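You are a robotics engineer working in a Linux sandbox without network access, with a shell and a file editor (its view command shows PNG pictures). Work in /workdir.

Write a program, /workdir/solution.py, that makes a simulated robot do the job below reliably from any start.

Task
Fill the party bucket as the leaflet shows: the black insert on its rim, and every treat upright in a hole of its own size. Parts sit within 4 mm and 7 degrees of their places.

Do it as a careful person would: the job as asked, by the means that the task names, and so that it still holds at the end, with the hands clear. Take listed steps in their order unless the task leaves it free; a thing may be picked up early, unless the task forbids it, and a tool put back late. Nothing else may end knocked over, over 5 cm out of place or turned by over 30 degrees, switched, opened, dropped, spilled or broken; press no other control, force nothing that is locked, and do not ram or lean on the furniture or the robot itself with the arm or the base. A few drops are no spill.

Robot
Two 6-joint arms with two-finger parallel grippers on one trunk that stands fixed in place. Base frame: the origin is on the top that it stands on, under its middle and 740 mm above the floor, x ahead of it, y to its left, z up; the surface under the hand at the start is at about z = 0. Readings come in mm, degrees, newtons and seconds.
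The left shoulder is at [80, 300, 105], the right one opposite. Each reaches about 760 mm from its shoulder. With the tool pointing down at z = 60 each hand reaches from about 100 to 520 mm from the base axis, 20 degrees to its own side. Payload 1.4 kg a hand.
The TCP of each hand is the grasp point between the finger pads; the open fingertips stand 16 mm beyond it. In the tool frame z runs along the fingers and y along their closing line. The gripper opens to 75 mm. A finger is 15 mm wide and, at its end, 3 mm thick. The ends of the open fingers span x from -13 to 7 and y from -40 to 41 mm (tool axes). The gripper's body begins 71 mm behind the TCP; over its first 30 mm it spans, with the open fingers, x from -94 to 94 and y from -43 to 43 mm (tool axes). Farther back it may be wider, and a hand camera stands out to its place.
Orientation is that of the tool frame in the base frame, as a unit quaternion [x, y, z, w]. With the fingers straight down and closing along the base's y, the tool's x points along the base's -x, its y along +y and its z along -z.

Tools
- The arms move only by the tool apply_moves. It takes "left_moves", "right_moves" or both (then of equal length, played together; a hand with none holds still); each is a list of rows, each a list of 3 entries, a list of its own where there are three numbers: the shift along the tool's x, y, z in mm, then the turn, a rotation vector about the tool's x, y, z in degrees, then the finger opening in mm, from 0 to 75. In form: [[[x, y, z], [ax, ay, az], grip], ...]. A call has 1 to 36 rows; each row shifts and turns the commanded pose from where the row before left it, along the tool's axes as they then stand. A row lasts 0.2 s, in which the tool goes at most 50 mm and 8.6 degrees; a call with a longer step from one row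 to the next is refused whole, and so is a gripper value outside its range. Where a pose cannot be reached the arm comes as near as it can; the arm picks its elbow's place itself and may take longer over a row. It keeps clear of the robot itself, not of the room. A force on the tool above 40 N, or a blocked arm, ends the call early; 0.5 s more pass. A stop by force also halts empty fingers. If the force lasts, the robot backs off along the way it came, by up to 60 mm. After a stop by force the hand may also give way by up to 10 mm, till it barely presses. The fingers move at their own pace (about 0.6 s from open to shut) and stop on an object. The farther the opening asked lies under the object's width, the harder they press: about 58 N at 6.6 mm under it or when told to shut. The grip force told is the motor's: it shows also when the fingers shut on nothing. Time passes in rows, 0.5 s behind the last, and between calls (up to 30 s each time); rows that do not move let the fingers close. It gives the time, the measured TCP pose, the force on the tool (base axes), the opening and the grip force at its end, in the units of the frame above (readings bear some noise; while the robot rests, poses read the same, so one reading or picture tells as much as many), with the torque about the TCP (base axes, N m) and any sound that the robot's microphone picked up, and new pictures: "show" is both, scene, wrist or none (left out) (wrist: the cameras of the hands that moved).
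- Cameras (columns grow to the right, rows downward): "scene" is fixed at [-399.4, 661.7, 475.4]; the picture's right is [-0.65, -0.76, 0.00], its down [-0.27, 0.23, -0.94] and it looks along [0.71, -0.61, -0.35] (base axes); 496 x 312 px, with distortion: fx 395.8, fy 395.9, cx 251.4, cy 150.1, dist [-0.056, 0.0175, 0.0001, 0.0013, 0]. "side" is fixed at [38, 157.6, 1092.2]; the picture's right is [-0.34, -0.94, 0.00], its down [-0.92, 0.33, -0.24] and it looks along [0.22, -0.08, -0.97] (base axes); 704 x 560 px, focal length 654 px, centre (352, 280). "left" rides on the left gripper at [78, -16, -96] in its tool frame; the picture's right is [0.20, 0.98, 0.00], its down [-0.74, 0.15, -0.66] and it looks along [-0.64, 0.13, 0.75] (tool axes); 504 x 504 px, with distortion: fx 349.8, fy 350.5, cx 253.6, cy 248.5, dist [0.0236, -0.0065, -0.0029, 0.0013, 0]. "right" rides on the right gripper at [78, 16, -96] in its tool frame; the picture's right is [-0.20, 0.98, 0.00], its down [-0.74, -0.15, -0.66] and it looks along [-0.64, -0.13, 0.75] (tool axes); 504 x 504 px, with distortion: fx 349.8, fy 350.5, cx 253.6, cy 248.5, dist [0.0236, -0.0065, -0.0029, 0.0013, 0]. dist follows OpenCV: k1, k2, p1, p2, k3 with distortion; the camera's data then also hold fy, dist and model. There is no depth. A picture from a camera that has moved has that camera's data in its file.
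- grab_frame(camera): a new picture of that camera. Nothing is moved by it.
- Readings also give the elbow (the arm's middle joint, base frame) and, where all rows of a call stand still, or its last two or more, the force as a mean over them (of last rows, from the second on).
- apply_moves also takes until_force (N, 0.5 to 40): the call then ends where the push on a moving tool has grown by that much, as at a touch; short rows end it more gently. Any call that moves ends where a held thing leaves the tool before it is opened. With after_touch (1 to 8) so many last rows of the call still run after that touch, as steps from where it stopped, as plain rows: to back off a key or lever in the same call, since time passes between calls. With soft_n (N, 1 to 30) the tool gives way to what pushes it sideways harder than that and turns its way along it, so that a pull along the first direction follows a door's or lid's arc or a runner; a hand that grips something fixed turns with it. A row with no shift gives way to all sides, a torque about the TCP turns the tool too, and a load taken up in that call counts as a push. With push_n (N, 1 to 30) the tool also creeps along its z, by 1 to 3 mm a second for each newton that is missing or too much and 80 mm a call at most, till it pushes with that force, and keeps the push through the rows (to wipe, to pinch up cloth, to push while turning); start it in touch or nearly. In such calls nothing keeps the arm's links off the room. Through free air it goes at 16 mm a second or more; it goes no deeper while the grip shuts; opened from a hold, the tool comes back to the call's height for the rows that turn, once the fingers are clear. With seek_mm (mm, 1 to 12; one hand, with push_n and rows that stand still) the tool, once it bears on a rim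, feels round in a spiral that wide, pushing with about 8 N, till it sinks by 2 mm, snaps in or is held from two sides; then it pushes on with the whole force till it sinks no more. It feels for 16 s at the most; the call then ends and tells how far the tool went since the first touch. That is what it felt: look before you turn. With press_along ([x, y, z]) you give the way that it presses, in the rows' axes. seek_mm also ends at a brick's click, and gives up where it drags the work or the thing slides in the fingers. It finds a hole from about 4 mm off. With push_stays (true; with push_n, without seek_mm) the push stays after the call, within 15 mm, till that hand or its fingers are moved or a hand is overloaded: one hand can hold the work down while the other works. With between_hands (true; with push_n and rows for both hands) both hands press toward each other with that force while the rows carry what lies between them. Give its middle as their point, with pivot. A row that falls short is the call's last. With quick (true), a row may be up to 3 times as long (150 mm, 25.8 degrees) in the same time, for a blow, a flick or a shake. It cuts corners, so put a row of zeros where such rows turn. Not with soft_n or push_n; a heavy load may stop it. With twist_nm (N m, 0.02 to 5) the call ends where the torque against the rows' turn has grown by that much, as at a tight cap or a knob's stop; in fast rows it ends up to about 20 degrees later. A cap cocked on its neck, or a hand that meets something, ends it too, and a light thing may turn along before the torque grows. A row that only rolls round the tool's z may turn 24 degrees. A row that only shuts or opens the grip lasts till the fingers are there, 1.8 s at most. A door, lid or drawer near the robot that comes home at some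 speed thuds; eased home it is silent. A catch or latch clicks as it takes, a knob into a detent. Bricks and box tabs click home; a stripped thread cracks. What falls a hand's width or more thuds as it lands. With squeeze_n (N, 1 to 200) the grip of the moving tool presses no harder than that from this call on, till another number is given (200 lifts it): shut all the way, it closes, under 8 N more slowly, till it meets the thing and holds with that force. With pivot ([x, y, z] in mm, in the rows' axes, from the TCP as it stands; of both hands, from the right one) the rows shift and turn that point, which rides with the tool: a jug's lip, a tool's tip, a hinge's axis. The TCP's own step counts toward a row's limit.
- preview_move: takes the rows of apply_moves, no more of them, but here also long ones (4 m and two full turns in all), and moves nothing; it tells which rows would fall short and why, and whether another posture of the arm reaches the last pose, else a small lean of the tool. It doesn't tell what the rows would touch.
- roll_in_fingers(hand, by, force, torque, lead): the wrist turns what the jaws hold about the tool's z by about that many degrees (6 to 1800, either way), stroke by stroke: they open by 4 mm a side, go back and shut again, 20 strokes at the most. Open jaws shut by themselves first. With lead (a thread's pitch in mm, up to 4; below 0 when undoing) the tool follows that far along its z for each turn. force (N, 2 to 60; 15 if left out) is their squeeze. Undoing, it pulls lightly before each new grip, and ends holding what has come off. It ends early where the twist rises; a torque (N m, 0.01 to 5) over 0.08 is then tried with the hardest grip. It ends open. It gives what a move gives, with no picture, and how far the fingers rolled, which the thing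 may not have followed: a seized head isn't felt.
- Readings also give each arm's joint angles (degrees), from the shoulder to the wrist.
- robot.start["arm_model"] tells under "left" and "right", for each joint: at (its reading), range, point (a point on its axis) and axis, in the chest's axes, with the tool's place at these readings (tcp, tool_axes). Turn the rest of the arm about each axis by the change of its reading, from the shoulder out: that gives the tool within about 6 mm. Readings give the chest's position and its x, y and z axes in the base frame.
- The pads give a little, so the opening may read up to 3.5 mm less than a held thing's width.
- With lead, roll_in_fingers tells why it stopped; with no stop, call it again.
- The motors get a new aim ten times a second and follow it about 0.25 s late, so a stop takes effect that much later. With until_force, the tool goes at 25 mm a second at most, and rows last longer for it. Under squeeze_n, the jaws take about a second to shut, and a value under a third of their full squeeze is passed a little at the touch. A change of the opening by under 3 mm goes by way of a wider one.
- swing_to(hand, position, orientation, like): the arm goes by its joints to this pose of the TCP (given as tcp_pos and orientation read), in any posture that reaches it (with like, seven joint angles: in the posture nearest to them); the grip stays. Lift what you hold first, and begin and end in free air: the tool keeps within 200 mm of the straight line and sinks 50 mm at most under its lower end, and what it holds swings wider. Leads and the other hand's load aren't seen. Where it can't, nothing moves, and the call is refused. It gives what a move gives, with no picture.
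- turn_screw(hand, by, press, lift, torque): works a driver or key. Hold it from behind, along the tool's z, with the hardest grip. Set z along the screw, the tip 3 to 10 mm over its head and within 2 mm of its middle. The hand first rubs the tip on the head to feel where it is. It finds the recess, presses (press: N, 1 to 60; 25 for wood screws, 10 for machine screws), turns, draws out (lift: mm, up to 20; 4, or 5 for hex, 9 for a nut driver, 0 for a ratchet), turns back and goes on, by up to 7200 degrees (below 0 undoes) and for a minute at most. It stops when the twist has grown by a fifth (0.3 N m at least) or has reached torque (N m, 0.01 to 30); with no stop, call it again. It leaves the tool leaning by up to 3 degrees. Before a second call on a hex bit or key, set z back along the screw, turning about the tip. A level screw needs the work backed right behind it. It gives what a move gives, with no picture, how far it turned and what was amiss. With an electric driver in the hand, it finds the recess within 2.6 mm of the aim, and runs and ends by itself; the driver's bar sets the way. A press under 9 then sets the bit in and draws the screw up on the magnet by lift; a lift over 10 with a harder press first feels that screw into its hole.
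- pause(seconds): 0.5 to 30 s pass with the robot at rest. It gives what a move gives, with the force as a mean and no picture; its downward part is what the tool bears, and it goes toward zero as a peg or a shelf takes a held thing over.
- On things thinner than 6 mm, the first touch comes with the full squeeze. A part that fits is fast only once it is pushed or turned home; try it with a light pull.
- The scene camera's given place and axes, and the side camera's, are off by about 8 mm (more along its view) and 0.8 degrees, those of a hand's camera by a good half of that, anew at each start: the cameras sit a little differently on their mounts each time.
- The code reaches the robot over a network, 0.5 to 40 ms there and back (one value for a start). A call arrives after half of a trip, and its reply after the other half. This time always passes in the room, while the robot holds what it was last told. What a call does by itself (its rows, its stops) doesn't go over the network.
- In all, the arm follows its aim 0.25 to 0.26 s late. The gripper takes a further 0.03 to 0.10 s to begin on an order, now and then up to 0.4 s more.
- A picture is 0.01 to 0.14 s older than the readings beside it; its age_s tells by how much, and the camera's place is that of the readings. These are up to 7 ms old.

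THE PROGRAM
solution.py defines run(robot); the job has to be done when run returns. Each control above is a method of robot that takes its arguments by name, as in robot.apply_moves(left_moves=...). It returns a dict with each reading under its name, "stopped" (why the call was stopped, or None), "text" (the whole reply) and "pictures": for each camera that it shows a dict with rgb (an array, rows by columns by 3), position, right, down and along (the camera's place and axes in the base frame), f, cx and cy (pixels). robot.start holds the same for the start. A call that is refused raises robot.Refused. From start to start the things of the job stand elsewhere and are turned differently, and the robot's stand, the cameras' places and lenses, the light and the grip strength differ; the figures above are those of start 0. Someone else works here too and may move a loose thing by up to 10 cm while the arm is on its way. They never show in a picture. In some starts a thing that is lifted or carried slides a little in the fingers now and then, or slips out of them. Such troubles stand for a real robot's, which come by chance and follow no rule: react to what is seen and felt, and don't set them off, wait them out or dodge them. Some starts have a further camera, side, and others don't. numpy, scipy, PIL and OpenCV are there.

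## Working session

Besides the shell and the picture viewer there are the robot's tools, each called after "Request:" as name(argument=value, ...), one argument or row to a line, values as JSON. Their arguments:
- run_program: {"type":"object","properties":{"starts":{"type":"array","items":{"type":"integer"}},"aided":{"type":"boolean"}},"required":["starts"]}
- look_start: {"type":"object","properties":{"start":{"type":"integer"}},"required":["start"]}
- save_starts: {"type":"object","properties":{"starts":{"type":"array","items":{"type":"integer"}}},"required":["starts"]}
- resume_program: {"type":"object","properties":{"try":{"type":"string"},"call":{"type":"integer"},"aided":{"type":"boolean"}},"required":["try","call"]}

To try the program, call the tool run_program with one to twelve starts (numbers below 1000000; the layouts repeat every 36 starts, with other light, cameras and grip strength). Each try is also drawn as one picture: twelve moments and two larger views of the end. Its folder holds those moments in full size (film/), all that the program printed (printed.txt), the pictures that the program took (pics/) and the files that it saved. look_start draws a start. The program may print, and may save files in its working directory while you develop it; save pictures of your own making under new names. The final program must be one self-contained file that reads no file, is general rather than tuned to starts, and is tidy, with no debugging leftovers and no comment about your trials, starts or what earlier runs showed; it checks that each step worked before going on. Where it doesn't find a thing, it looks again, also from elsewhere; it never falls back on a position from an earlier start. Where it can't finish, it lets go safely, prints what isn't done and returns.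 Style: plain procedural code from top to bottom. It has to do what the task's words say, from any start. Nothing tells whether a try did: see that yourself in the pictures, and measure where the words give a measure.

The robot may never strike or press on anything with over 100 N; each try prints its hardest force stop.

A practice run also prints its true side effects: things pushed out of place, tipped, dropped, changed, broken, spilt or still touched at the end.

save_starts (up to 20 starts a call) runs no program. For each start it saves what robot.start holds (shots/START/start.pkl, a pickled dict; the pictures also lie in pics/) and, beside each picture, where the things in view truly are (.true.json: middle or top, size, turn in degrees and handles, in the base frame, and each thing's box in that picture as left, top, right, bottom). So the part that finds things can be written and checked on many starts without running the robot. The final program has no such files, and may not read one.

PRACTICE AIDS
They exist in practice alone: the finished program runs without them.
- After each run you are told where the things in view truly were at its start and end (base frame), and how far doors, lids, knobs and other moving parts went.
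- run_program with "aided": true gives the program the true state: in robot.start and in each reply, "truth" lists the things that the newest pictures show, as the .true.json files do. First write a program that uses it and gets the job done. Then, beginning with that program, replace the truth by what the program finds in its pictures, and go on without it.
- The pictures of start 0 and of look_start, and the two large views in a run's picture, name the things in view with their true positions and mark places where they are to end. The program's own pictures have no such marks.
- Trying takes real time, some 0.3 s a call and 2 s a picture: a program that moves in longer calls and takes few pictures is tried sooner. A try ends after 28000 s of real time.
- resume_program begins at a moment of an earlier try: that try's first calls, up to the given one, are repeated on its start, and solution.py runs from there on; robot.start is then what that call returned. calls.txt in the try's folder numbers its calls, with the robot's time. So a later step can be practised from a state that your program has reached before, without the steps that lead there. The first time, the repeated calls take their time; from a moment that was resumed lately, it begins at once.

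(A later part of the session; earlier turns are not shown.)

```bash
cd /workdir && cat src/e_motion.py src/f_look.py
```

```text
# ---------------------------------------------------------------- keeping clear

CLUTTER_HEIGHT = 78  # between its steps a hand keeps above this, and so above things that aren't part of the job
TRAVEL_MARGIN = 12
CARRY_HEIGHT = CLUTTER_HEIGHT + 14
REST = {side: frame(base + (230, 0, 370)) @ leaning(60) for side, base in BASES.items()}


def other_side(side):
    return "right" if side == "left" else "left"


def held_by(job, side):
    return next((thing for thing in job.things if thing.parent == side), None)


def arm_solids(side, tool):
    joints = [pose[:3, 3] for pose in arm_frames(side, arm_joints(side, tool))[1:5]]
    middles = [np.linspace(start, end, 4) for start, end in zip(joints[:2], joints[1:3])]
    middles += [joints[3:], moved(tool, np.array([[-44, 0, -85], [-15, 0, -25], [60, 0, -100]]))]
    return [(frame(middle), (0, 0, 65, -65, 65, 65)) for middle in np.vstack(middles)]


def obstacles(job, side, without=(), other_tool=None):
    """(pose, solid) for all that a hand has to keep clear of: things, the robot, and walls where none are ruled out."""
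    found, other = poses(job), other_side(side)
    things = [thing for thing in filter(was_seen, job.things)
              if thing.parent != side and thing not in without and not (thing.lost and thing.kind in TREATS)]
    solids = [(found[id(thing)], solid) for thing in things for solid in SOLIDS[thing.kind]]
    solids += [(np.eye(4), (0, 0, 55, 0, 1000, 0))] + [(frame(base), (0, 0, 60, 0, 170, 0)) for base in BASES.values()]
    solids += [(frame((0, y, 0)), (2000, 0, 200, -1000, 2000, 0)) for y in (job.width["left"] + 200, -job.width["right"] - 200)]
    return solids + arm_solids(other, found[other] if other_tool is None else other_tool)


def floor_at(height):
    return np.eye(4), (0, 0, 3000, -1000, height, 0)


def clutter(job):
    tallest = BUCKET_HEIGHT + (80 if job.insert.parent is job.bucket else 5)
    return floor_at(CLUTTER_HEIGHT if known(job.bucket) else tallest)


def hand_points(job, side):
    """Points over a hand and what it holds, in the tool frame."""
    points, thing = gripper_pieces(side, job.gap[side]), held_by(job, side)
    if thing is not None:
        for _, _, radius, low, high, _ in SOLIDS[thing.kind]:
            rings = [circle(radius, z, count=6 + int(radius / 3)) for z in np.linspace(low, high, 2 + int((high - low) / 20))]
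            points.append(moved(inv(hold_of(job, thing)), np.vstack(rings)))
    return np.vstack(points)


def hold_of(job, thing):
    """The pose of the tool in the frame of the thing that it holds."""
    found = poses(job)
    return inv(found[id(thing)]) @ found[thing.parent]


def clearance(tools, points, obstacle):
    """For each tool pose, the least distance from its points to the obstacle."""
    pose, (half_x, half_y, radius, low, high, rounding) = obstacle
    local = moved((inv(pose) @ tools).astype(np.float32), points.astype(np.float32))
    x, y = np.maximum(np.abs(local[..., 0]) - float(half_x), 0), np.maximum(np.abs(local[..., 1]) - float(half_y), 0)
    out = np.sqrt(x * x + y * y) - float(radius - rounding)
    up = np.abs(local[..., 2] - float(low + high) / 2) - float((high - low) / 2 - rounding)
    outside = np.sqrt(np.maximum(out, 0) ** 2 + np.maximum(up, 0) ** 2)
    return (outside + np.minimum(np.maximum(out, up), 0)).min(-1, initial=1e3) - rounding


def least_clearance(tools, points, solids):
    return np.min([clearance(tools, points, solid) for solid in solids], axis=0)


def arm_room(job, side, tools):
    """How far the joints stay from their limits, the elbow from the walls and the forearm from the bucket."""
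    joints = joints_for(job, side, tools)
    room = np.minimum(joints - JOINT_RANGE[0], JOINT_RANGE[1] - joints).min(-1)
    forearm = arm_frames(side, joints)[2]
    room = np.minimum(room, job.width[side] - 60 - forearm[..., 1, 3] * np.sign(BASES[side][1]))
    if known(job.bucket):
        top = BUCKET_HEIGHT + (80 if job.insert.parent is job.bucket else 0)
        axis = np.linspace((60, 0, 60), JOINTS[3][0], 4)
        room = np.minimum(room, clearance(forearm, axis, (pose_of(job, job.bucket), (0, 0, 75, 0, top, 0))) - 40)
    return room


def random_stops(job, start, end, spread, count=500):
    """Joint angles near the line from start to end, mostly above it. The wrist makes up for the shoulder and the elbow."""
    shares = np.clip(job.random.uniform(-0.4, 1.4, (count, 1)), 0, 1)
    steps = job.random.normal((0, -3, -8, -3, 0, 0), (8, 10, 14, 9, 6, 6), (count, 6)) * job.random.uniform(0.2, spread, (count, 1))
    steps[:, 3] -= steps[:, 1] + steps[:, 2]
    return np.clip(start + shares * (end - start) + steps, JOINT_RANGE[0] + 7, JOINT_RANGE[1] - 7)


def plan_way(job, side, goal):
    """Poses that lead freely to the goal: the shortest way through random stops."""
    ends = np.array([tool_pose(job, side), goal])
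    points, solids = hand_points(job, side), obstacles(job, side) + [clutter(job)]
    at_ends = np.array([clearance(ends, points, solid) for solid in solids])
    least_room = min(3, arm_room(job, side, ends).min() - 1)
    farthest = max(*ends[:, 0, 3], pose_of(job, job.bucket)[0, 3] + 90 if known(job.bucket) else 0) + 25

    def free(tools):
        fine = (arm_room(job, side, tools) > least_room) & (tools[:, 0, 3] < farthest)
        from_ends = norm(tools[:, None, :3, 3] - ends[:, :3, 3], axis=-1)
        for k in np.argsort(at_ends.min(1)):
            if fine.any():
                margin = np.minimum((at_ends[k] + 0.15 * from_ends[fine] - 1).min(1), TRAVEL_MARGIN)
                fine[fine] = clearance(tools[fine], points, solids[k]) > margin
        return fine

    @functools.cache
    def free_line(first, second):
        return free(sweep(side, nodes[first], nodes[second], 14, 7)).all()

    nodes = arm_joints(side, ends)
    if free_line(0, 1):
        return [goal]
    for spread in (1.0, 1.0, 1.5, 2.0):
        stops = random_stops(job, *nodes[:2], spread)
        nodes = np.vstack([nodes, stops[free(arm_frames(side, stops)[-1])][:60]])
        tools = arm_frames(side, nodes)[-1]
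        distance, angle = apart(tools[:, None], tools[None])
        length = distance + 2 * angle
        queue, reached = [(0.0, 0.0, [0])], set()
        while queue:
            _, cost, way = heapq.heappop(queue)
            if way[-1] in reached or len(way) > 1 and not free_line(*way[-2:]):
                continue
            if way[-1] == 1:
                return list(tools[way[1:]])
            reached.add(way[-1])
            for k in set(range(len(nodes))) - reached:
                further = cost + length[way[-1], k] + 60
                heapq.heappush(queue, (further + 1.3 * length[k, 1] + 60 * (k != 1), further, way + [k]))
    raise Trouble(f"no free way for the {side} hand")


# ---------------------------------------------------------------- moving

STILL = ((0, 0, 0), (0, 0, 0))


def play(job, side, rows, **options):
    """Play rows of a shift and a turn at the hand's present grip, in as many calls as they need."""
    rows = [[np.asarray(shift, float).tolist(), np.asarray(turn, float).tolist(), float(job.grip[side])] for shift, turn in rows]
    for first in range(0, len(rows), 36):
        try:
            reply = take_readings(job, job.robot.apply_moves(**{side + "_moves": rows[first:first + 36]}, **options))
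        except job.robot.Refused as refusal:
            raise Trouble(f"a move of the {side} hand was refused: {refusal}") from refusal
        thing = held_by(job, side)
        if thing is not None and job.gap[side] < 2:
            forget(job, thing)
            raise Trouble(f"the {thing.kind} has left the fingers")
        if reply["stopped"]:
            raise Trouble(f"the {side} hand was stopped: {reply['stopped']}")
    return reply


def set_grip(job, side, opening, **options):
    if opening != job.grip[side]:
        job.grip[side] = opening
        play(job, side, [STILL] * 3, **options)


def go(job, side, goal, step=30):
    """Move directly to the goal. The step from the measured pose is commanded, so a steady sag does no harm."""
    joints = np.array([arm_joints(side, job.tool[side]), joints_for(job, side, goal)])
    beyond = np.maximum(JOINT_RANGE[0] - joints, joints - JOINT_RANGE[1]).max(1)
    if beyond[1] > max(beyond[0], 0) + 3:
        raise Trouble(f"the goal is out of the {side} hand's reach")
    way = sweep(side, *joints, step, 6)
    steps = inv(way[:-1]) @ way[1:]
    play(job, side, list(zip(steps[:, :3, 3], turn_of(steps))))
    if apart(tool_pose(job, side), goal)[0] > 25:
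        raise Trouble(f"the {side} hand fell short of its goal")


def settle(job, side, goal, point, tolerance):
    """Go to the goal and correct what friction leaves over, till a point of the tool is there within the tolerance."""
    for _ in range(6):
        go(job, side, goal, 8)
        miss = (tool_pose(job, side) - goal)[:3] @ np.r_[point, 1]
        if norm(miss * (1, 1, 0.4)) < tolerance:
            return


def lower(job, side, goal):
    """Go down to the goal. Friction may eat a whole step, so the hand gives up only where a further step gains nothing."""
    left = np.inf
    for _ in range(4):
        go(job, side, goal, 4)
        before, left = left, (tool_pose(job, side) - goal)[2, 3]
        if left < 2.5 or left > before - 1.5:
            return


def travel(job, side, goal):
    for stop in plan_way(job, side, goal):
        go(job, side, stop)


def rise(job, side, height, step=15):
    """Lift a hand straight up, as far as the arm allows."""
    tools = raised(tool_pose(job, side), np.linspace(0, height, 21))
    room = arm_room(job, side, tools)
    go(job, side, tools[max(np.cumprod(room > min(2, room[0] - 1)).sum() - 1, 0)], step)


def rest(job, side):
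    if apart(tool_pose(job, side), REST[side])[0] > 40:
        travel(job, side, REST[side])


def take_shot(job, side):
    return develop(job, side, play(job, side, [STILL], show="wrist")["pictures"][side])


def go_to_view(job, side, point, distance, variety=0.0):
    """Take a hand to where its camera best sees the point from about this distance, past its own fingers."""
    joints = job.random.uniform((-80, -38, 60, 35, -45, -100), (80, 40, 150, 82, 45, 100), (40000, 6))
    tools = arm_frames(side, joints)[-1]
    eyes = (tools @ job.mount[side])[:, :3, 3]
    far = norm(point - eyes, axis=1)
    sight = (point - eyes) / far[:, None]
    aside = norm(sight - tools[:, :3, :3] @ np.array([-0.37, 0.1 if side == "left" else -0.1, 0.92]), axis=1)
    cost = (60 * aside ** 2 + np.abs(np.degrees(np.arccos(-sight[:, 2])) - 42) / 15 + 3 * np.abs(far / distance - 1)
            + norm(joints - arm_joints(side, job.tool[side]), axis=1) / 200 + variety * job.random.uniform(0, 1, len(far)))
    if held_by(job, other_side(side)) is not None:  # look across the other camera's line of sight
        cost += 5 * (sight @ (camera_pose(job, other_side(side))[:3, 2] * (1, 1, 0))) ** 2
    best = np.flatnonzero((aside < 0.4) & (tools[:, 0, 3] > 120) & (tools[:, 0, 3] < 400) & (tools[:, 2, 3] > CARRY_HEIGHT))
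    best = best[arm_room(job, side, tools[best]) > 6]
    best = best[np.argsort(cost[best])[:600]]
    best = best[least_clearance(tools[best], hand_points(job, side), obstacles(job, side) + [clutter(job)]) > 20]
    found = poses(job)
    for thing, height in itertools.product(filter(known, job.things), (0, 25)):
        _, _, radius, low, high, _ = SOLIDS[thing.kind][0]
        ends = moved(inv(found[id(thing)]), np.vstack([point + (0, 0, height), eyes[best]]))
        cost[best] += behind_cones(ends[1:], ends[0], [(0, 0, radius + 3, low, radius + 3, high)])[:, 0]
    if len(best):
        travel(job, side, tools[best[cost[best].argmin()]])
    return len(best) > 0


# ---------------------------------------------------------------- looking

# Spots on the table to look at, each with its hand, till everything is found.
SURVEY = [(side, x, y * np.sign(base[1])) for x, y in [(290, 130), (290, 370), (290, -100), (190, 150), (220, 450), (390, 250)]
          for side, base in BASES.items()]


def support(job, shots, thing, reaches):
    """Fit a thing to the pictures. Gives how many points of its outline they show, and how many they should."""
    shown = count = 0
    for shot in shots:
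        adopt(job, fit(job, shot, [thing], reaches))
        shown, count = shown + thing.seen.count * thing.seen.share, count + thing.seen.count
    return shown, count


def refit_held(job, shots, thing):
    """Find out whether a thing has slid or tilted in the fingers, and how."""
    side, nominal, saved = thing.parent, inv(hold_of(job, thing)), snapshot(job)
    shown, count = support(job, shots, thing, (3, 2))
    restore(job, saved)
    results = [(1.15 * shown + 8, saved)]
    for slide in (0, -10, -20, 10):
        if count < 50 or shown > (0.7 if slide else 0.8) * count:
            break
        for angle in (0, -8, 8, -16, 16, -25, 25, -35, 35):
            guess = frame(GRIP_POINT, (0, angle, 0)) @ frame(-GRIP_POINT) @ nominal @ frame((0, 0, slide))
            assume(job, thing, side, guess, SLID, GRIP_HEIGHT[thing.kind] - slide)
            shown_so = support(job, shots, thing, FAR + (2, 2))[0]
            results.append((shown_so - abs(angle) / 5 - abs(slide) / 3, snapshot(job)))
            shown = max(shown, shown_so)
            restore(job, saved)
    restore(job, max(results, key=lambda result: result[0])[1])


def glance(job, *sides):
    """Take a picture with each of these hands and improve the estimate by it."""
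    shots = [take_shot(job, side) for side in sides]
    for shot in shots:
        observe(job, shot)
    return shots


def look(job, thing, *sides):
    """Make sure by the cameras of these hands that a thing is where it should be. Gives the pictures."""
    shots, root, in_view = [], root_of(thing), 0
    in_place, before = root.parent is not None, pose_of(job, root)
    for side in sides:
        shots += glance(job, side)
        in_place |= agrees(riders(job, root))
        in_view = max(in_view, sum(rider.seen.count for rider in riders(job, root)))
    helper = other_side(sides[0])
    if not in_place and in_view < 150 and len(sides) == 1 and held_by(job, helper) is None:
        if go_to_view(job, helper, pose_of(job, thing)[:3, 3], 320):
            shots += glance(job, helper)
            in_place = agrees(riders(job, root))
            rest(job, helper)
    if not in_place:
        if root.kind in TREATS or not any(locate(job, shot, root, before[:3, 3], 3) for shot in shots):
            forget(job, root)
            raise Trouble(f"the {root.kind} isn't where it was")
        if apart(before, pose_of(job, root))[0] > 12:
            raise Trouble(f"the {root.kind} has been moved")
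    return shots


def is_missing(job, shots, treat):
    """Whether the pictures show the place of a treat, and no treat there."""
    saved = snapshot(job)
    shown, count = support(job, shots, treat, (5, 3, 2))
    restore(job, saved)
    return count > 25 and shown < 0.35 * count


def look_round(job, thing):
    """Yield pictures, with the spots that they show: first of where a thing was last seen, then of the whole table."""
    spots = SURVEY
    if was_seen(thing):
        x, y, _ = pose_of(job, thing)[:3, 3]
        spots = sorted([(side, x, y) for side in BASES] + spots, key=lambda spot: np.hypot(spot[1] - x, spot[2] - y) + abs(BASES[spot[0]][1] - y) / 5)
    for count, (side, x, y) in enumerate(spots):
        if held_by(job, side) is None:
            if held_by(job, other_side(side)) is None:
                rest(job, other_side(side))
            if go_to_view(job, side, np.array([x, y, 50.0]), 350, min(count / 6 + job.setbacks / 2, 2)):
                yield glance(job, side)[0], (x, y)


def search(job):
    """Find the bucket, the insert and the block."""
    wanted = [thing for thing in (job.block, job.bucket, job.insert) if thing.lost]
    for shot, spot in look_round(job, wanted[0]):
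        for thing in wanted:
            if thing.lost and not locate(job, shot, thing, spot, 5) and thing is job.insert and was_seen(thing) and known(job.bucket):
                locate_on_rim(job, shot)
        if all(map(known, wanted)):
            return
    raise Trouble("the " + " and the ".join(thing.kind for thing in wanted if thing.lost) + " can't be found")


def search_treat(job, treat):
    """Find a dropped treat. What one picture suggests has to be borne out by a closer one."""
    last = pose_of(job, treat)
    for shot, spot in look_round(job, treat):
        locate_treat(job, shot, treat, spot)
        if known(treat) and go_to_view(job, shot.side, pose_of(job, treat)[:3] @ (0, 0, 50, 1), 220, 1.0):
            glance(job, shot.side)
            if treat.seen.count > 25 and treat.seen.share > 0.55:
                return
        assume(job, treat, None, last, np.zeros(6))
        forget(job, treat)
    raise Trouble(f"a {treat.kind} can't be found")


def inspect(job):
    """Look at the filled bucket from both sides. A treat that isn't seen in its hole counts as lost."""
    for side in BASES:
        rest(job, other_side(side))
        if go_to_view(job, side, pose_of(job, job.insert)[:3] @ (0, 0, 50, 1), 280):
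            shots = look(job, job.insert, side)
            for treat in riders(job, job.insert)[1:]:
                if is_missing(job, shots[:1], treat):
                    forget(job, treat)
    job.inspected = True
```

```bash
cd /workdir && cat src/g_plan.py src/h_task.py; cat dev/hook.py; cat build.sh
```

```text
# ---------------------------------------------------------------- choosing hands, holds and holes

LEANS, AZIMUTHS = np.arange(15, 51, 5.0), np.arange(0, 360, 7.5)
WIDE_LEANS = np.array([-75, -68, -62, -56, 25, 40, 50, 56, 62, 68, 75.0])  # for a treat that lies about
SPARE_OPENING = 7  # the fingers open by this much more than a thing's width
HOVER, DROP = 38, 8  # a thing is approached from this far above its place, and let go this far above it


def holds_for(kind, loose=False):
    """Poses of the tool in the frame of a thing, one for each lean. A loose treat is held nearer the fingertips."""
    point = GRIP_POINT + (0, 0, loose * (15 - GRIP_WIDTH[kind] / 2))
    return frame((0, 0, GRIP_HEIGHT[kind])) @ leaning(WIDE_LEANS if loose else LEANS) @ frame(-point)


def stances(job, side, kind, place, holds, fixed, movable=()):
    """The tool poses round a place, by hold and azimuth, and their costs: among the fixed solids, then by each movable one."""
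    tools = place @ spin(AZIMUTHS) @ holds[:, None]
    room = np.minimum(arm_room(job, side, tools), arm_room(job, side, raised(tools, max(HOVER - DROP + 5, CARRY_HEIGHT - place[2, 3]))))
    fine, points = room > 2, np.vstack(gripper_pieces(side, GRIP_WIDTH[kind] + SPARE_OPENING))
    near = [solid for solid in fixed if clearance(place[None], np.zeros((1, 3)), solid)[0] < 300]
    gaps = np.zeros((1 + len(movable),) + fine.shape)
    gaps[:, fine] = [least_clearance(tools[fine], points, near)] + [clearance(tools[fine], points, solid) for solid in movable]
    lean = np.degrees(np.arccos(-tools[..., 2, 2]))
    joints = arm_joints(side, tools)
    cost = (np.interp(gaps, (-1, 2, 9), (4.4, 1.4, 0)) + np.interp(room, (2, 5, 14), (2, 0.45, 0)) + np.abs(lean - 25) / 60
            + np.maximum(80 - joints[..., 2], 0) / 60 + np.abs(joints[..., 4:]).sum(-1) / 500
            + job.setbacks * job.random.uniform(0, 0.5, fine.shape))
    return tools, np.where(fine & (gaps > -1), cost, np.inf)


def fixed_for(job, side, without):
    return obstacles(job, side, without, REST[other_side(side)]) + [floor_at(0)]


def plan_grip(job, thing):
    """The hand and the tool pose for gripping a thing, such that the hand can also hold it at its place in the bucket."""
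    options, holds, place = [], holds_for(thing.kind), pose_of(job, thing)
    target = raised(pose_of(job, job.bucket), INSERT_SEAT + DROP) if thing is job.insert else place
    for side in BASES:
        fixed = fixed_for(job, side, [thing])
        tools, picks = stances(job, side, thing.kind, place, holds, fixed)
        costs = picks[0] + stances(job, side, thing.kind, target, holds, fixed)[1][0].min(1, keepdims=True)
        options.append((costs.min(), side, tools.reshape(-1, 4, 4)[costs.argmin()]))
    cost, side, tool = min(options, key=lambda option: option[0])
    if cost == np.inf:
        raise Trouble(f"no hand reaches both the {thing.kind} and its place")
    return side, thing, tool


def plan_insert_put(job, side):
    """The azimuth for setting down the insert, with its holes about square to the robot."""
    place = raised(pose_of(job, job.bucket), INSERT_SEAT + DROP)
    costs = stances(job, side, "insert", place, hold_of(job, job.insert)[None], fixed_for(job, side, []))[1][0, 0]
    if costs.min() == np.inf:
        raise Trouble("the hand doesn't reach the bucket")
    return AZIMUTHS[costs.argmin()]


def plan_treats(job, treat):
    """The first step of the cheapest series of transfers that brings the treats of this one's kind into the insert.

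    Gives (side, treat, tool pose) to take a treat, or (holder, hole, azimuth) to put down the one in hand.
    A state is the set of filled places: 0 to 3 in the insert, 4 to 7 in the block.
    """
    kind = treat.kind
    places = [(holder, number) for holder in (job.insert, job.block) for number in range(4)]
    feet = [pose_of(job, holder) @ holes_of(holder, kind)[number] for holder, number in places]
    filled = {places.index((each.parent, each.hole)): each for each in job.treats if each.kind == kind and each.hole is not None}
    fixed = {side: fixed_for(job, side, [treat, *filled.values()]) for side in BASES}
    columns = [(foot, SOLIDS[kind][0]) for foot in feet]

    def costs_at(side, place, holds):
        return stances(job, side, kind, place, holds, fixed[side], columns)

    def put_costs(side, k, holds):
        return costs_at(side, raised(feet[k], DROP), holds)[1] + job.failed[side, kind, places[k][0].kind, places[k][1]]

    def among(costs, standing):
        return costs[[0] + [k + 1 for k in standing]].max(0)

    start, order, queue, reached = frozenset(filled), itertools.count(), [], set()
    if treat.hole is not None:
        queue.append((0.0, next(order), start, None))
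    elif treat.parent is None:
        holds = holds_for(kind, loose=True)
        for side, k in itertools.product(BASES, set(range(8)) - start):
            tools, costs = costs_at(side, pose_of(job, treat), holds)
            costs = among(costs, start) + among(put_costs(side, k, holds), start).min(1, keepdims=True)
            queue.append((costs.min(), next(order), start | {k}, (side, treat, tools.reshape(-1, 4, 4)[costs.argmin()])))
    else:
        for k in set(range(8)) - start:
            costs = among(put_costs(treat.parent, k, hold_of(job, treat)[None]), start)[0]
            queue.append((costs.min() + 3 * (k > 3), next(order), start | {k}, (*places[k], AZIMUTHS[costs.argmin()])))
    heapq.heapify(queue)
    picks = {(side, k): costs_at(side, feet[k], holds_for(kind)) for side in BASES for k in range(8)}
    puts = {(side, k): put_costs(side, k, holds_for(kind)) for side in BASES for k in range(8)}
    while queue and queue[0][0] < np.inf:
        cost, _, state, first = heapq.heappop(queue)
        if max(state) < 4:
            return first
        if state in reached:
            continue
        reached.add(state)
        for side, source, target in itertools.product(BASES, state, set(range(8)) - state):
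            tools, costs = picks[side, source]
            standing = state - {source}
            costs = among(costs, standing) + among(puts[side, target], standing).min(1, keepdims=True)
            step = first or (side, filled[source], tools.reshape(-1, 4, 4)[costs.argmin()])
            heapq.heappush(queue, (cost + 2 + 20 * (source < 4) + costs.min(), next(order), standing | {target}, step))
    raise Trouble(f"no way to bring each {kind} into the insert")


# ---------------------------------------------------------------- taking and putting

def stand_off(job, side, hover):
    """A free pose behind and above the hover pose, from which the camera sees the same spot."""
    back = (hover[:3, :3] @ job.mount[side][:3, 3]) * (1, 1, 0)
    shifts = [far * back / norm(back) + (0, 0, up) for up, far in itertools.product((45, 60, 30, 80), (65, 40, 15, -10))]
    tools = arm_frames(side, np.clip(arm_joints(side, frame(shifts) @ hover), JOINT_RANGE[0] + 8, JOINT_RANGE[1] - 8))[-1]
    gaps = least_clearance(tools, hand_points(job, side), obstacles(job, side) + [clutter(job)])
    worth = np.where(arm_room(job, side, tools) > 2, np.minimum(gaps, 15) - 0.2 * np.arange(len(tools)), -np.inf)
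    return tools[worth.argmax()] if worth.max() > 5 else hover


def grip_place(job, thing):
    return pose_of(job, thing)[:3] @ (0, 0, GRIP_HEIGHT[thing.kind], 1)


def grip(job, side, thing, tool):
    """Grip a thing with the tool at about this pose."""
    offset, width = frame(-grip_place(job, thing)) @ tool, GRIP_WIDTH[thing.kind]

    def goal(height):
        return raised(frame(grip_place(job, thing)) @ offset, height)

    rest(job, other_side(side))
    set_grip(job, side, width + SPARE_OPENING)
    travel(job, side, stand_off(job, side, goal(HOVER)))
    look(job, thing, side)
    travel(job, side, goal(HOVER))
    if is_missing(job, look(job, thing, side), thing):
        forget(job, thing)
        raise Trouble(f"a {thing.kind} isn't where it was")
    settle(job, side, goal(22), GRIP_POINT, 1.2)
    go(job, side, goal(10), 6)
    settle(job, side, goal(0), GRIP_POINT, 1.2)
    set_grip(job, side, 0, squeeze_n=200 if thing is job.insert else 30)
    loosen(job, root_of(thing), NUDGED)
    if abs(job.gap[side] - width + 1.5) > 3.5:
        set_grip(job, side, max(job.gap[side], width) + SPARE_OPENING)
        raise Trouble(f"the fingers missed the {thing.kind}")
    job.taken_at = tool_pose(job, side)


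def take(job, side, thing, tool):
    grip(job, side, thing, tool)
    take_over(job, side, thing)
    rise(job, side, 26, 6)
    rise(job, side, max(CARRY_HEIGHT - pose_of(job, thing)[2, 3], 55))


def let_go(job, side, thing):
    set_grip(job, side, GRIP_WIDTH[thing.kind] + SPARE_OPENING)
    rise(job, side, HOVER, 8)


def push_home(job, side, thing, tool):
    """Grip a thing that has stuck above its seat, and push it down."""
    grip(job, side, thing, tool)
    lower(job, side, raised(tool_pose(job, side), -job.state[thing.state][2] - 2))
    job.state[thing.state] = 0
    loosen(job, thing, LET_GO)
    let_go(job, side, thing)
    look(job, thing, side)
    if not is_home(job, thing):
        raise Trouble(f"the {thing.kind} still stands too high")


def put_back(job, side):
    """Return what a hand holds to where it was taken."""
    thing = held_by(job, side)
    rest(job, other_side(side))
    travel(job, side, raised(job.taken_at, HOVER))
    lower(job, side, job.taken_at)
    forget(job, thing)
    let_go(job, side, thing)


def take_over(job, side, thing):
    """Count a thing as held: in the middle between the fingers, with its y axis along their closing line."""
    pose = inv(tool_pose(job, side)) @ pose_of(job, thing)
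    pivot = frame((0, 0, GRIP_HEIGHT[thing.kind]))
    pose = pose @ pivot
    pose[1, 3] = 0
    if thing is not job.insert:
        pose = pose @ spin(np.degrees(np.arctan2(-pose[1, 0], pose[1, 1])))
    assume(job, thing, side, pose @ inv(pivot), IN_FINGERS if thing is not job.insert else (1.5, 1.5, 1.5, 2, 2, 2), GRIP_HEIGHT[thing.kind])


def put_treat(job, side, holder, number, azimuth):
    treat = held_by(job, side)
    hole = holes_of(holder, treat.kind)[number]
    depth = (PLATE_TOP if holder is job.insert else BLOCK_SIZE[2]) - hole[2, 3]

    def goal(height):
        return pose_of(job, holder) @ raised(hole, height) @ spin(azimuth) @ hold_of(job, treat)

    def foot():
        return inv(hold_of(job, treat))[:3, 3]

    def miss():
        return (inv(pose_of(job, holder) @ hole) @ pose_of(job, treat))[:3, 3]

    watcher = other_side(side)
    rest(job, watcher)
    travel(job, side, stand_off(job, side, goal(HOVER)))
    refit_held(job, look(job, holder, side), treat)
    travel(job, side, goal(HOVER))
    eyes = [watcher, side] if go_to_view(job, watcher, pose_of(job, treat)[:3, 3], 260) else [side]
    refit_held(job, look(job, holder, *eyes), treat)
    settle(job, side, goal(depth + 6), foot(), 1.5)
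    refit_held(job, look(job, holder, *eyes), treat)
    settle(job, side, goal(depth + 3), foot(), 0.7)
    print('above', miss())
    lower(job, side, goal(depth - 10))
    print('in', miss())
    loosen(job, root_of(holder), NUDGED)
    if miss()[2] < depth - 4:
        lower(job, side, goal(DROP))
        refit_held(job, glance(job, *eyes), treat)
        print('down', miss())
    if miss()[2] > depth - 4:  # from deeper down, a jammed treat would take the insert along
        job.failed[side, treat.kind, holder.kind, number] += 1
        loosen(job, treat, IN_FINGERS, GRIP_HEIGHT[treat.kind])
        raise Trouble(f"the {treat.kind} didn't enter its hole")
    seat(job, treat, holder, number, LET_GO)
    job.inspected = False
    let_go(job, side, treat)
    if is_missing(job, look(job, holder, *eyes), treat):
        forget(job, treat)
        raise Trouble(f"the {treat.kind} hasn't stayed in its hole")
    if holder is job.insert:
        job.setbacks = 0


def put_insert(job, side):
    """Set the insert on the rim. It hides the bucket from its own hand, so the other hand watches."""
    insert, bucket, watcher = job.insert, job.bucket, other_side(side)
    azimuth = plan_insert_put(job, side)

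    def goal(height):
        return raised(pose_of(job, bucket), INSERT_SEAT + height) @ spin(azimuth) @ hold_of(job, insert)

    def seating():
        return inv(raised(pose_of(job, bucket), INSERT_SEAT)) @ pose_of(job, insert)

    refit_held(job, look(job, insert, side), insert)
    rest(job, watcher)
    travel(job, side, goal(PLUG_HEIGHT + 20))
    if not go_to_view(job, watcher, pose_of(job, bucket)[:3, 3] + (0, 0, 110), 320):
        raise Trouble("no view of the bucket")
    for height, tolerance in ((PLUG_HEIGHT + 9, 1.5), (PLUG_HEIGHT + 4, 0.8)):
        look(job, bucket, watcher)
        if not agrees([insert]):
            raise Trouble("the insert isn't seen over the bucket")
        settle(job, side, goal(height), inv(hold_of(job, insert))[:3, 3], tolerance)
        print('above', seating()[:3, 3], turn_of(seating()))
    lower(job, side, goal(PLUG_HEIGHT - 8))
    print('in', seating()[:3, 3], turn_of(seating()))
    if seating()[2, 3] > PLUG_HEIGHT - 4:
        raise Trouble("the insert didn't enter the bucket")
    lower(job, side, goal(1))
    loosen(job, bucket, NUDGED)
    look(job, bucket, watcher)
    print('down', seating()[:3, 3], turn_of(seating()))
    if seating()[2, 3] > 8 or norm(seating()[:2, 3]) > 5:
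        raise Trouble("the insert isn't in the bucket's mouth")
    assume(job, insert, bucket, frame((0, 0, INSERT_SEAT), turn_of(seating()) * (0, 0, 1)), ON_RIM)
    let_go(job, side, insert)
    look(job, bucket, watcher, side)
    print('seated', job.state[insert.state])


# ---------------------------------------------------------------- the job

MOST_STEPS, MOST_SETBACKS, MOST_FAILURES = 120, 12, 6  # in all, since a treat last went into the insert, with one treat


def is_home(job, thing):
    """Whether the insert sits on the rim, or a treat on the floor of a hole in the insert."""
    errors = job.state[thing.state]
    if thing is job.insert:
        return thing.parent is job.bucket and errors[2] < 3 and norm(errors[3:5]) < 3
    return thing.parent is job.insert and errors[2] < 3.5


def holding_side(job):
    return next((side for side in BASES if held_by(job, side) is not None), None)


def fetch(job, treat):
    """Go for a treat that isn't home, and count it against the treat if that fails."""
    treat.failures += 1
    if treat.lost:
        search_treat(job, treat)
    elif treat.parent is job.insert:
        push_home(job, *plan_grip(job, treat))
    else:
        take(job, *plan_treats(job, treat))
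    treat.failures -= 1


def next_step(job):
    """Do the next thing that is to be done, if there is one."""
    side = holding_side(job)
    todo = [treat for treat in job.treats if not is_home(job, treat) and treat.failures < MOST_FAILURES]
    if not all(map(known, (job.bucket, job.insert, job.block))):
        search(job)
    elif side and job.insert.parent == side:
        put_insert(job, side)
    elif side:
        put_treat(job, side, *plan_treats(job, held_by(job, side)))
    elif job.insert.parent is None:
        take(job, *plan_grip(job, job.insert))
    elif not is_home(job, job.insert):
        push_home(job, *plan_grip(job, job.insert))
    elif todo:  # in the leaflet's order; a stray treat comes first, unless it has to wait till there is room
        fetch(job, min(todo, key=lambda treat: (treat.parent is not job.block and treat.failures > 2, treat.parent is job.block)))
    elif not job.inspected:
        inspect(job)
    else:
        return False
    return True


def get_ready(job, side):
    """Find a camera's place on its hand by the fingers, and lift the hand above everything on the table."""
    shot = develop(job, side, job.robot.start["pictures"][side])
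    adopt(job, fit(job, shot, [SimpleNamespace(kind="fingers")], FAR + (2, 2)))
    above = tool_pose(job, side) @ spin(-18, (0, 1, 0))
    above[2, 3] = 195
    go(job, side, above)


def step_back(job, side):
    if tool_pose(job, side)[2, 3] < 300:
        rise(job, side, 40)


def attempt(step, job, *arguments):
    """Run a step. Gives its result, or None after a trouble."""
    try:
        return step(job, *arguments)
    except Trouble as trouble:
        print(f"Trouble: {trouble}.")
        return None


def run(robot):
    job = new_job(robot)
    for side in BASES:
        attempt(get_ready, job, side)
    for _ in range(MOST_STEPS):
        outcome = attempt(next_step, job)
        if outcome is False or job.setbacks > MOST_SETBACKS:
            break
        if outcome is None:
            job.setbacks += 1
            doubt_arms(job)
            for side in BASES:
                attempt(step_back, job, side)
    if holding_side(job):
        attempt(put_back, job, holding_side(job))
    for side in BASES:
        attempt(rest, job, side)
    undone = Counter(thing.kind for thing in [job.insert] + job.treats if not is_home(job, thing))
    if undone:
        print("Not in place: " + ", ".join(f"{count} x {kind}" for kind, count in undone.items()) + ".")
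    else:
        print("The insert is on the rim and every treat stands in its hole.")




# ---- development logging
import pickle as _pk, time as _tm, traceback as _tb, copy as _cp
np.set_printoptions(precision=2,suppress=True,linewidth=190)
_LOG=[]; _JOB=[]; _print=print
def print(*a):
    with open('dbg.txt','a') as f: _print(*a,file=f)
_DROPS=0; _DR={'carry':0,'thing':None,'rng':None}
def _drop(s,kw):
    job=_JOB[0]; side=holding_side(job)
    if _DR['rng'] is None: _DR['rng']=np.random.default_rng(int(s.start['pictures']['left']['rgb'].sum())); _DR['which']=set(_DR['rng'].choice(np.arange(2,15),_DROPS,replace=False))
    if side is None: _DR['thing']=None; return
    if _DR['thing'] is None: _DR['thing']=1; _DR['carry']+=1; _DR['left']=int(_DR['rng'].integers(4,30)) if _DR['carry'] in _DR['which'] else None
    rows=kw.get(side+'_moves')
    if rows and _DR['left'] is not None:
        if _DR['left']<len(rows) and len(rows)<=28:
            k=_DR['left']; g=job.gap[side]+8; rows[k:k]=[[[0,0,0],[0,0,0],g]]*3; rows+=[[[0,0,0],[0,0,0],0.]]*5; _DR['left']=None; print(f'DROP {s.n+1}',held_by(job,side).kind)
        else: _DR['left']=max(0,_DR['left']-len(rows))
class _Spy:
    def __init__(s,r): s.r=r; s.start=r.start; s.Refused=r.Refused; s.n=0; s.last=r.start; s.keep('start',{},r.start)
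    def keep(s,name,kw,r):
        q=dict(r); q['pictures']={k:{**p,'rgb':cv2.imencode('.png',p['rgb'])[1]} for k,p in r.get('pictures',{}).items()}
        _LOG.append(dict(name=name,kw=kw,r=q,n=s.n,by=[f.name for f in _tb.extract_stack()[-9:-2]]))
        if _JOB and q['pictures']:
            j=_JOB[0]; ids={id(t):k for k,t in enumerate(j.things)}
            _LOG[-1]['job']=dict(state=j.state.copy(),cov=j.covariance.copy(),looked=dict(j.looked),things=[{**vars(t),'parent':ids.get(id(t.parent),t.parent)} for t in j.things])
    def __getattr__(s,name):
        def f(**kw):
            if _DROPS: _drop(s,kw)
            r=getattr(s.r,name)(**kw); s.n+=1; s.last=r; s.keep(name,kw,r)
            if r.get('stopped') or 'out of reach' in r['text']: print(f'  [{s.n}] STOP',r.get('stopped'),[l[-75:] for l in r['text'].splitlines() if 'out of reach' in l])
            return r
        return f
_new_job,_run,_fit=new_job,run,fit
def new_job(robot):
    _JOB.append(_new_job(robot)); return _JOB[0]
def fit(job,shot,things,*a,**k):
    r=_fit(job,shot,things,*a,**k)
    if _tb.extract_stack()[-2].name not in('locate','support') or (not a and agrees(things)): print(f'  [{job.robot.n}] {shot.side[0]} fit',' '.join(f"{t.kind[:3]}{t.seen.count}:{t.seen.share:.2f}"+(f'/{t.seen.holes:.2f}' if t.seen.holes else '') for t in things if t.seen.count and (t.kind not in TREATS or t.parent in('left','right') or t.seen.share<.5)),f's={r.surprise:.1f}')
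    return r
def _traced(name):
    f=globals()[name]
    def g(job,*a):
        print(f'[{job.robot.n}] t={job.robot.last["t"]:.0f} {name}',*[x.kind+str(x.hole if x.hole is not None else '') if isinstance(x,SimpleNamespace) else (x[:3,3],'lean',round(np.degrees(np.arccos(-x[2,2]))),arm_joints(a[0],x).round()) if np.ndim(x)==2 else x for x in a])
        return f(job,*a)
    globals()[name]=g
for _n in ('search','take','put_treat','put_insert','search_treat','push_home','put_back','inspect'): _traced(_n)
_refit=refit_held
def refit_held(job,shots,thing):
    a=hold_of(job,thing); _refit(job,shots,thing); d=a@inv(hold_of(job,thing)); 
    if norm(d[:3,3])>.01: print('  REFIT',job.robot.n,thing.kind,d[:3,3],turn_of(d),thing.seen.count,round(thing.seen.share,2))
def run(robot):
    t=_tm.time(); c=_tm.process_time(); spy=_Spy(robot)
    try: _run(spy)
    except Exception: print(_tb.format_exc()); _print(_tb.format_exc()[-500:])
    finally:
        _pk.dump(_LOG,open('log.pkl','wb')); print('calls',spy.n,'t',spy.last['t'],'real',round(_tm.time()-t),'cpu',round(_tm.process_time()-c))
cd /workdir; cat src/*.py dev/hook.py > solution.py; python3 -c "import ast;ast.parse(open('solution.py').read())"; mkdir -p old; cp solution.py old/$(date +%d_%H%M%S).py
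```

```bash
cd /workdir && sed -n 305,372p src/c_filter.py; ls runs | tail -30; cat dev/ed.py dev/sm.sh dev/tb.sh dev/load.py dev/rf.py dev/lt.py dev/see.py
```

```text
def measure_stick(shot, pixels, normals, reach, radius):
    """Like measure, for points on the axis of a stick with this radius in pixels."""
    steps = np.arange(-2 * reach, 2 * reach + 1) / 2

    def strip(shifts):
        lines = [pixels[:, None] + (steps + shift)[:, None] * normals[:, None] + k * normals[:, None, ::-1] * (1, -1)
                 for shift in shifts for k in (-1.5, 0, 1.5)]
        return sum(sample(shot.logs, line) for line in lines) / len(lines)

    middle, flank = strip(radius * np.array([-0.6, 0, 0.6])), radius + np.array([0.8, 1.8])
    ridge = np.sqrt(np.maximum(((middle - strip(flank)) * (middle - strip(-flank))).sum(-1), 0))
    peak = (np.sqrt(ridge) / (1 + 0.5 * (steps / reach) ** 2)).argmax(1)
    weights = ridge ** 4 * np.exp(-0.5 * ((steps - steps[peak, None]) / 1.5) ** 2) + 1e-12
    height = ridge[np.arange(len(peak)), peak]
    return (weights * steps).sum(1) / weights.sum(1), (height > 0.06) * np.minimum(height / (0.02 * reach), 1)


def measure(shot, edges, pose, reach):
    """How far outside each edge point, in pixels, the picture shows its edge, and how strongly, from 0 to 1."""
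    pixels, normals = pixels_and_normals(shot, edges, pose)
    width = 2 + reach // 2
    steps = np.arange(-2 * reach - width - 4, 2 * reach + width + 5) / 2
    line = pixels[:, None] + steps[:, None] * normals[:, None]
    beside = [line + k * normals[:, None, ::-1] * (1, -1) for k in (-1, 0, 1)]
    logs, rgb = (sum(sample(image, where) for where in beside) / 3 for image in (shot.logs, shot.rgb))
    means = sliding_window_view(logs, width, axis=1).mean(-1)
    change = means[:, :-width - 1] - means[:, width + 1:]
    fall = np.where(edges.colours.any(1)[:, None], (change * edges.colours[:, None]).sum(-1), 0.7 * norm(change, axis=-1))
    steps, slope = steps[width:-width], (rgb[:, :-2] - rgb[:, 2:])[:, width - 1:1 - width]
    peak = (np.sqrt(np.maximum(fall, 0)) * (np.abs(steps) <= reach) / (1 + 0.5 * (steps / reach) ** 2)).argmax(1)
    weights = (slope ** 2).sum(-1) ** 2 * np.exp(-0.5 * ((steps - steps[peak, None]) / 1.2) ** 2) + 1e-9
    fall = fall[np.arange(len(peak)), peak]
    strength = (fall > np.where(edges.is_hole, 0.04, 0.07)) * np.minimum(fall / (0.03 * reach), 1)
    offsets, stick = (weights * steps).sum(1) / weights.sum(1), edges.is_stick
    if stick.any():
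        radius = STICK_RADIUS * shot.lens["f"] / norm(moved(pose, edges.points[stick]), axis=1).mean()
        offsets[stick], strength[stick] = measure_stick(shot, pixels[stick], normals[stick], reach + 1, radius)
    return offsets, strength


def fit(job, shot, things, reaches=(14, 9, 5, 3, 2, 2), start=None, holes=True):
    """Fit things to a picture and note with each how well it was seen. Gives the new estimate without adopting it."""
    size = len(job.state)
    state, nudges = job.state if start is None else start, np.vstack([np.zeros(size), 0.01 * np.eye(size)])
    small = frame(0.01 * np.eye(6, 3), 0.01 * np.eye(6, 3, -3))
    floor = np.diag(np.array([0.1, 0.1, 0.1, 0.08, 0.08, 0.08, 0.25]) ** 2)
    outlines = {}
    for reach in reaches:
        found = poses(job, state + nudges)
        to_camera = inv(found[shot.side] @ mount_pose(job, shot.side, state + nudges))
        seen_as = {key: to_camera[0] @ pose[0] for key, pose in found.items()}
        information, pull = np.zeros((size, size)), np.zeros(size)
        for thing in things:
            fingers = thing.kind == "fingers"
            stack = to_camera @ found[shot.side if fingers else id(thing)]
            if reach > 5 or id(thing) not in outlines:
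                outlines[id(thing)] = finger_edges(job, shot) if fingers else visible_edges(job, shot, thing, seen_as)
            edges = only(outlines[id(thing)], holes | ~outlines[id(thing)].is_hole)
            thing.seen = UNSEEN
            if len(edges.points) < 8:
                continue
            blur = 2 if thing.kind == "bucket" else 0  # its gloss softens its outline
            offsets, strength = measure(shot, edges, stack[0], reach + blur)
            good = (strength > 0) & (np.abs(offsets) < 1.3 + blur)
            rim, holes_seen = good[~edges.is_hole], good[edges.is_hole]
            thing.seen = SimpleNamespace(count=len(good), share=rim.sum() / max(len(rim), 1),
                                         hole_count=len(holes_seen), holes=holes_seen.sum() / max(len(holes_seen), 1))
020_start60
021_start12
021_start3
021_start33
021_start49
021_start59
021_start61
021_start62
021_start63
021_start64
021_start65
021_start66
021_start68
022_start1
022_start12
022_start2
022_start33
022_start4
022_start6
023_start106
023_start107
023_start113
023_start115
023_start118
023_start119
023_start121
023_start122
023_start123
023_start125
023_start126
def sub(p,*pairs):
    p='/workdir/'+p; s=open(p).read()
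    for a,b in zip(pairs[::2],pairs[1::2]):
        assert a in s,(p,a); s=s.replace(a,b)
    open(p,'w').write(s)
def cut(p,a,b,new):
    p='/workdir/'+p; s=open(p).read(); i=s.index(a); j=s.index(b,i) if b else len(s)
    open(p,'w').write(s[:i]+new+s[j:])
# sm.sh run : short story of a try
grep -v " fit " /workdir/runs/$1/dbg.txt | sed 's/(array(\[[^]]*\]), .lean., \([0-9]*\), array.*/L\1/; s/\.\([0-9]\)[0-9]/.\1/g; s/  */ /g' | cut -c1-150 | awk '{ if ($0 ~ /^(above|in |down|seated)/ || $0 ~ /put_/) printf " | %s", $0; else printf "\n%s", $0 }'; echo
# tb.sh runprefix : troubles of each try
for d in /workdir/runs/$1_*; do echo "== $(basename $d) $(grep -v " fit \|^\[\|^above\|^in \|^down\|^seated" $d/dbg.txt 2>/dev/null | sed 's/  */ /g' | cut -c1-90 | uniq -c | sed 's/^ *1 //; s/^ *//' | head -${2:-8} | tr '\n' '|')"; done
import sys,glob,types; sys.path.insert(0,'/workdir/dev')
import numpy as np, cv2, pickle
np.set_printoptions(precision=2,suppress=True,linewidth=190)
from mont import mont
S=types.ModuleType('S')
SRC=''.join(open(f).read() for f in sorted(glob.glob('/workdir/src/*.py')))
open('/tmp/S.py','w').write(SRC)
exec(compile(SRC,'/tmp/S.py','exec'),S.__dict__)
def overlay(job,shot,things,k=2,gamma=.75,flip=True):
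    im=cv2.resize(cv2.cvtColor(shot.lens['rgb'],cv2.COLOR_RGB2BGR),None,fx=k,fy=k,interpolation=cv2.INTER_CUBIC); im=(255*(im/255.)**gamma).astype(np.uint8)
    f=S.poses(job); C=S.inv(f[shot.side]@S.mount_pose(job,shot.side)); sa={a:C@b for a,b in f.items()}
    for t in things:
        if isinstance(t,str): e=S.finger_edges(job,shot); T=sa[shot.side]
        elif S.known(t): e=S.visible_edges(job,shot,t,sa); T=sa[id(t)]
        else: continue
        if len(e.points)==0: continue
        o,st=S.measure(shot,e,T,2); u=S.project(shot,S.moved(T,e.points))
        for p,a,b in zip(u,o,st): cv2.circle(im,(int(round((p[0]+.5)*k-.5)),int(round((p[1]+.5)*k-.5))),1,(0,255,0) if b and abs(a)<1.3 else (0,0,255) if b else (255,128,0),-1)
    return cv2.rotate(im,cv2.ROTATE_180) if flip else im
def agree(r,T): return ' '.join(f'{t.kind[:3]}{t.seen.count}:{t.seen.share:.2f}'+(f'/{t.seen.holes:.2f}' if t.seen.holes else '') for t in T if t.seen.count)+f' s={r.surprise:.1f}'
def readlog(d):
    L=pickle.load(open(f'/workdir/runs/{d}/log.pkl','rb'))
    for e in L:
        for p in e['r'].get('pictures',{}).values(): p['rgb']=cv2.imdecode(p['rgb'],1)
    return L
def jobat(L,e):
    job=S.new_job(types.SimpleNamespace(start=L[0]['r'])); j=e['job']; job.state=j['state'].copy(); job.covariance=j['cov'].copy(); job.looked=dict(j['looked'])
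    for t,f in zip(job.things,j['things']):
        vars(t).update(f); t.parent=job.things[f['parent']] if isinstance(f['parent'],int) else f['parent']
    S.take_readings(job,e['r']); side=list(e['r']['pictures'])[0]
    return job,S.develop(job,side,e['r']['pictures'][side])
def shots(L): return [e for e in L if 'job' in e]
# rf.py run n... : refit_held on logged pictures
from load import *
import time
L=readlog(sys.argv[1]); ims=[]
for n in sys.argv[2:]:
    e=[e for e in L if e['n']==int(n) and 'job' in e][0]; job,sh=jobat(L,e); S.observe(job,sh)
    t=[t for t in job.things if isinstance(t.parent,str)][0]; a=S.hold_of(job,t); t0=time.time(); S.refit_held(job,[sh],t); d=a@S.inv(S.hold_of(job,t))
    s=S.support(job,[sh],t,(2,)); print(n,d[:3,3],S.turn_of(d),np.round(s),round(time.time()-t0,1)); ims.append(overlay(job,sh,[t],1.2))
cv2.imwrite('/tmp/v.png',mont(ims,min(3,len(ims)),None,sys.argv[2:]))
# lt.py run from to : locate_treat on the logged pictures
from load import *
import time
L=readlog(sys.argv[1]); ims=[]; lab=[]
_fit=S.fit; V=[]
def fit(job,shot,things,reaches=(14, 9, 5, 3, 2, 2),*a,**k):
    r=_fit(job,shot,things,reaches,*a,**k)
    if len(things)==1 and things[0].kind in S.TREATS and reaches[-2:]==(2,2): t=things[0]; V.append(f"{'h' if t.hole is not None else 'l'}{t.seen.count}:{t.seen.share:.2f}/{r.surprise:.0f}")
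    return r
S.fit=fit
for e in shots(L):
    if not int(sys.argv[2])<=e['n']<=int(sys.argv[3]): continue
    job,sh=jobat(L,e); S.observe(job,sh); lost=[t for t in job.treats if t.lost]; V.clear()
    for t in job.treats: t.failures=0
    if lost:
        t=lost[0]; C=S.camera_pose(job,sh.side); spot=(C[:3,3]+C[:3,2]*(50-C[2,3])/C[2,2])[:2]; t0=time.time()
        S.locate_treat(job,sh,t,spot); print(e['n'],sh.side[0],e['by'][-3],V,'FOUND %s %s'%(t.hole,S.pose_of(job,t)[:3]@(0,0,S.TREATS[t.kind].middle,1)) if not t.lost else '',round(time.time()-t0,1))
    else:
        print(e['n'],sh.side[0],e['by'][-3],' '.join(f'{t.kind[:3]}{t.seen.count}:{t.seen.share:.2f}' for t in job.things if t.seen.count and (t.hole is None or t.seen.share<.6)))
    ims.append(overlay(job,sh,[t for t in job.things if S.known(t)],.95)); lab.append(e['n'])
cv2.imwrite('/tmp/v.png',mont(ims[:12],4,None,lab[:12]))
# see.py run n1 n2 ... : overlays (after observe) of the pictures of these calls
from load import *
import os
L=readlog(sys.argv[1]); ims=[]; lab=[]; K=float(os.environ.get('K',1.5))
for n in sys.argv[2:]:
    raw=n.endswith('r'); pre=n.endswith('p'); n=int(n.rstrip('rp')); e=[e for e in L if e['n']==n and 'job' in e][0]; job,sh=jobat(L,e)
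    T=[t for t in job.things if S.known(t)]
    if T and not raw and not pre: r=S.fit(job,sh,T); S.adopt(job,r); print(n,agree(r,T))
    ims.append(overlay(job,sh,[] if raw else T,K)); lab.append(n)
cv2.imwrite('/tmp/v.png',mont(ims,min(len(ims),int(2000/504/K+.1)),None,lab))
```

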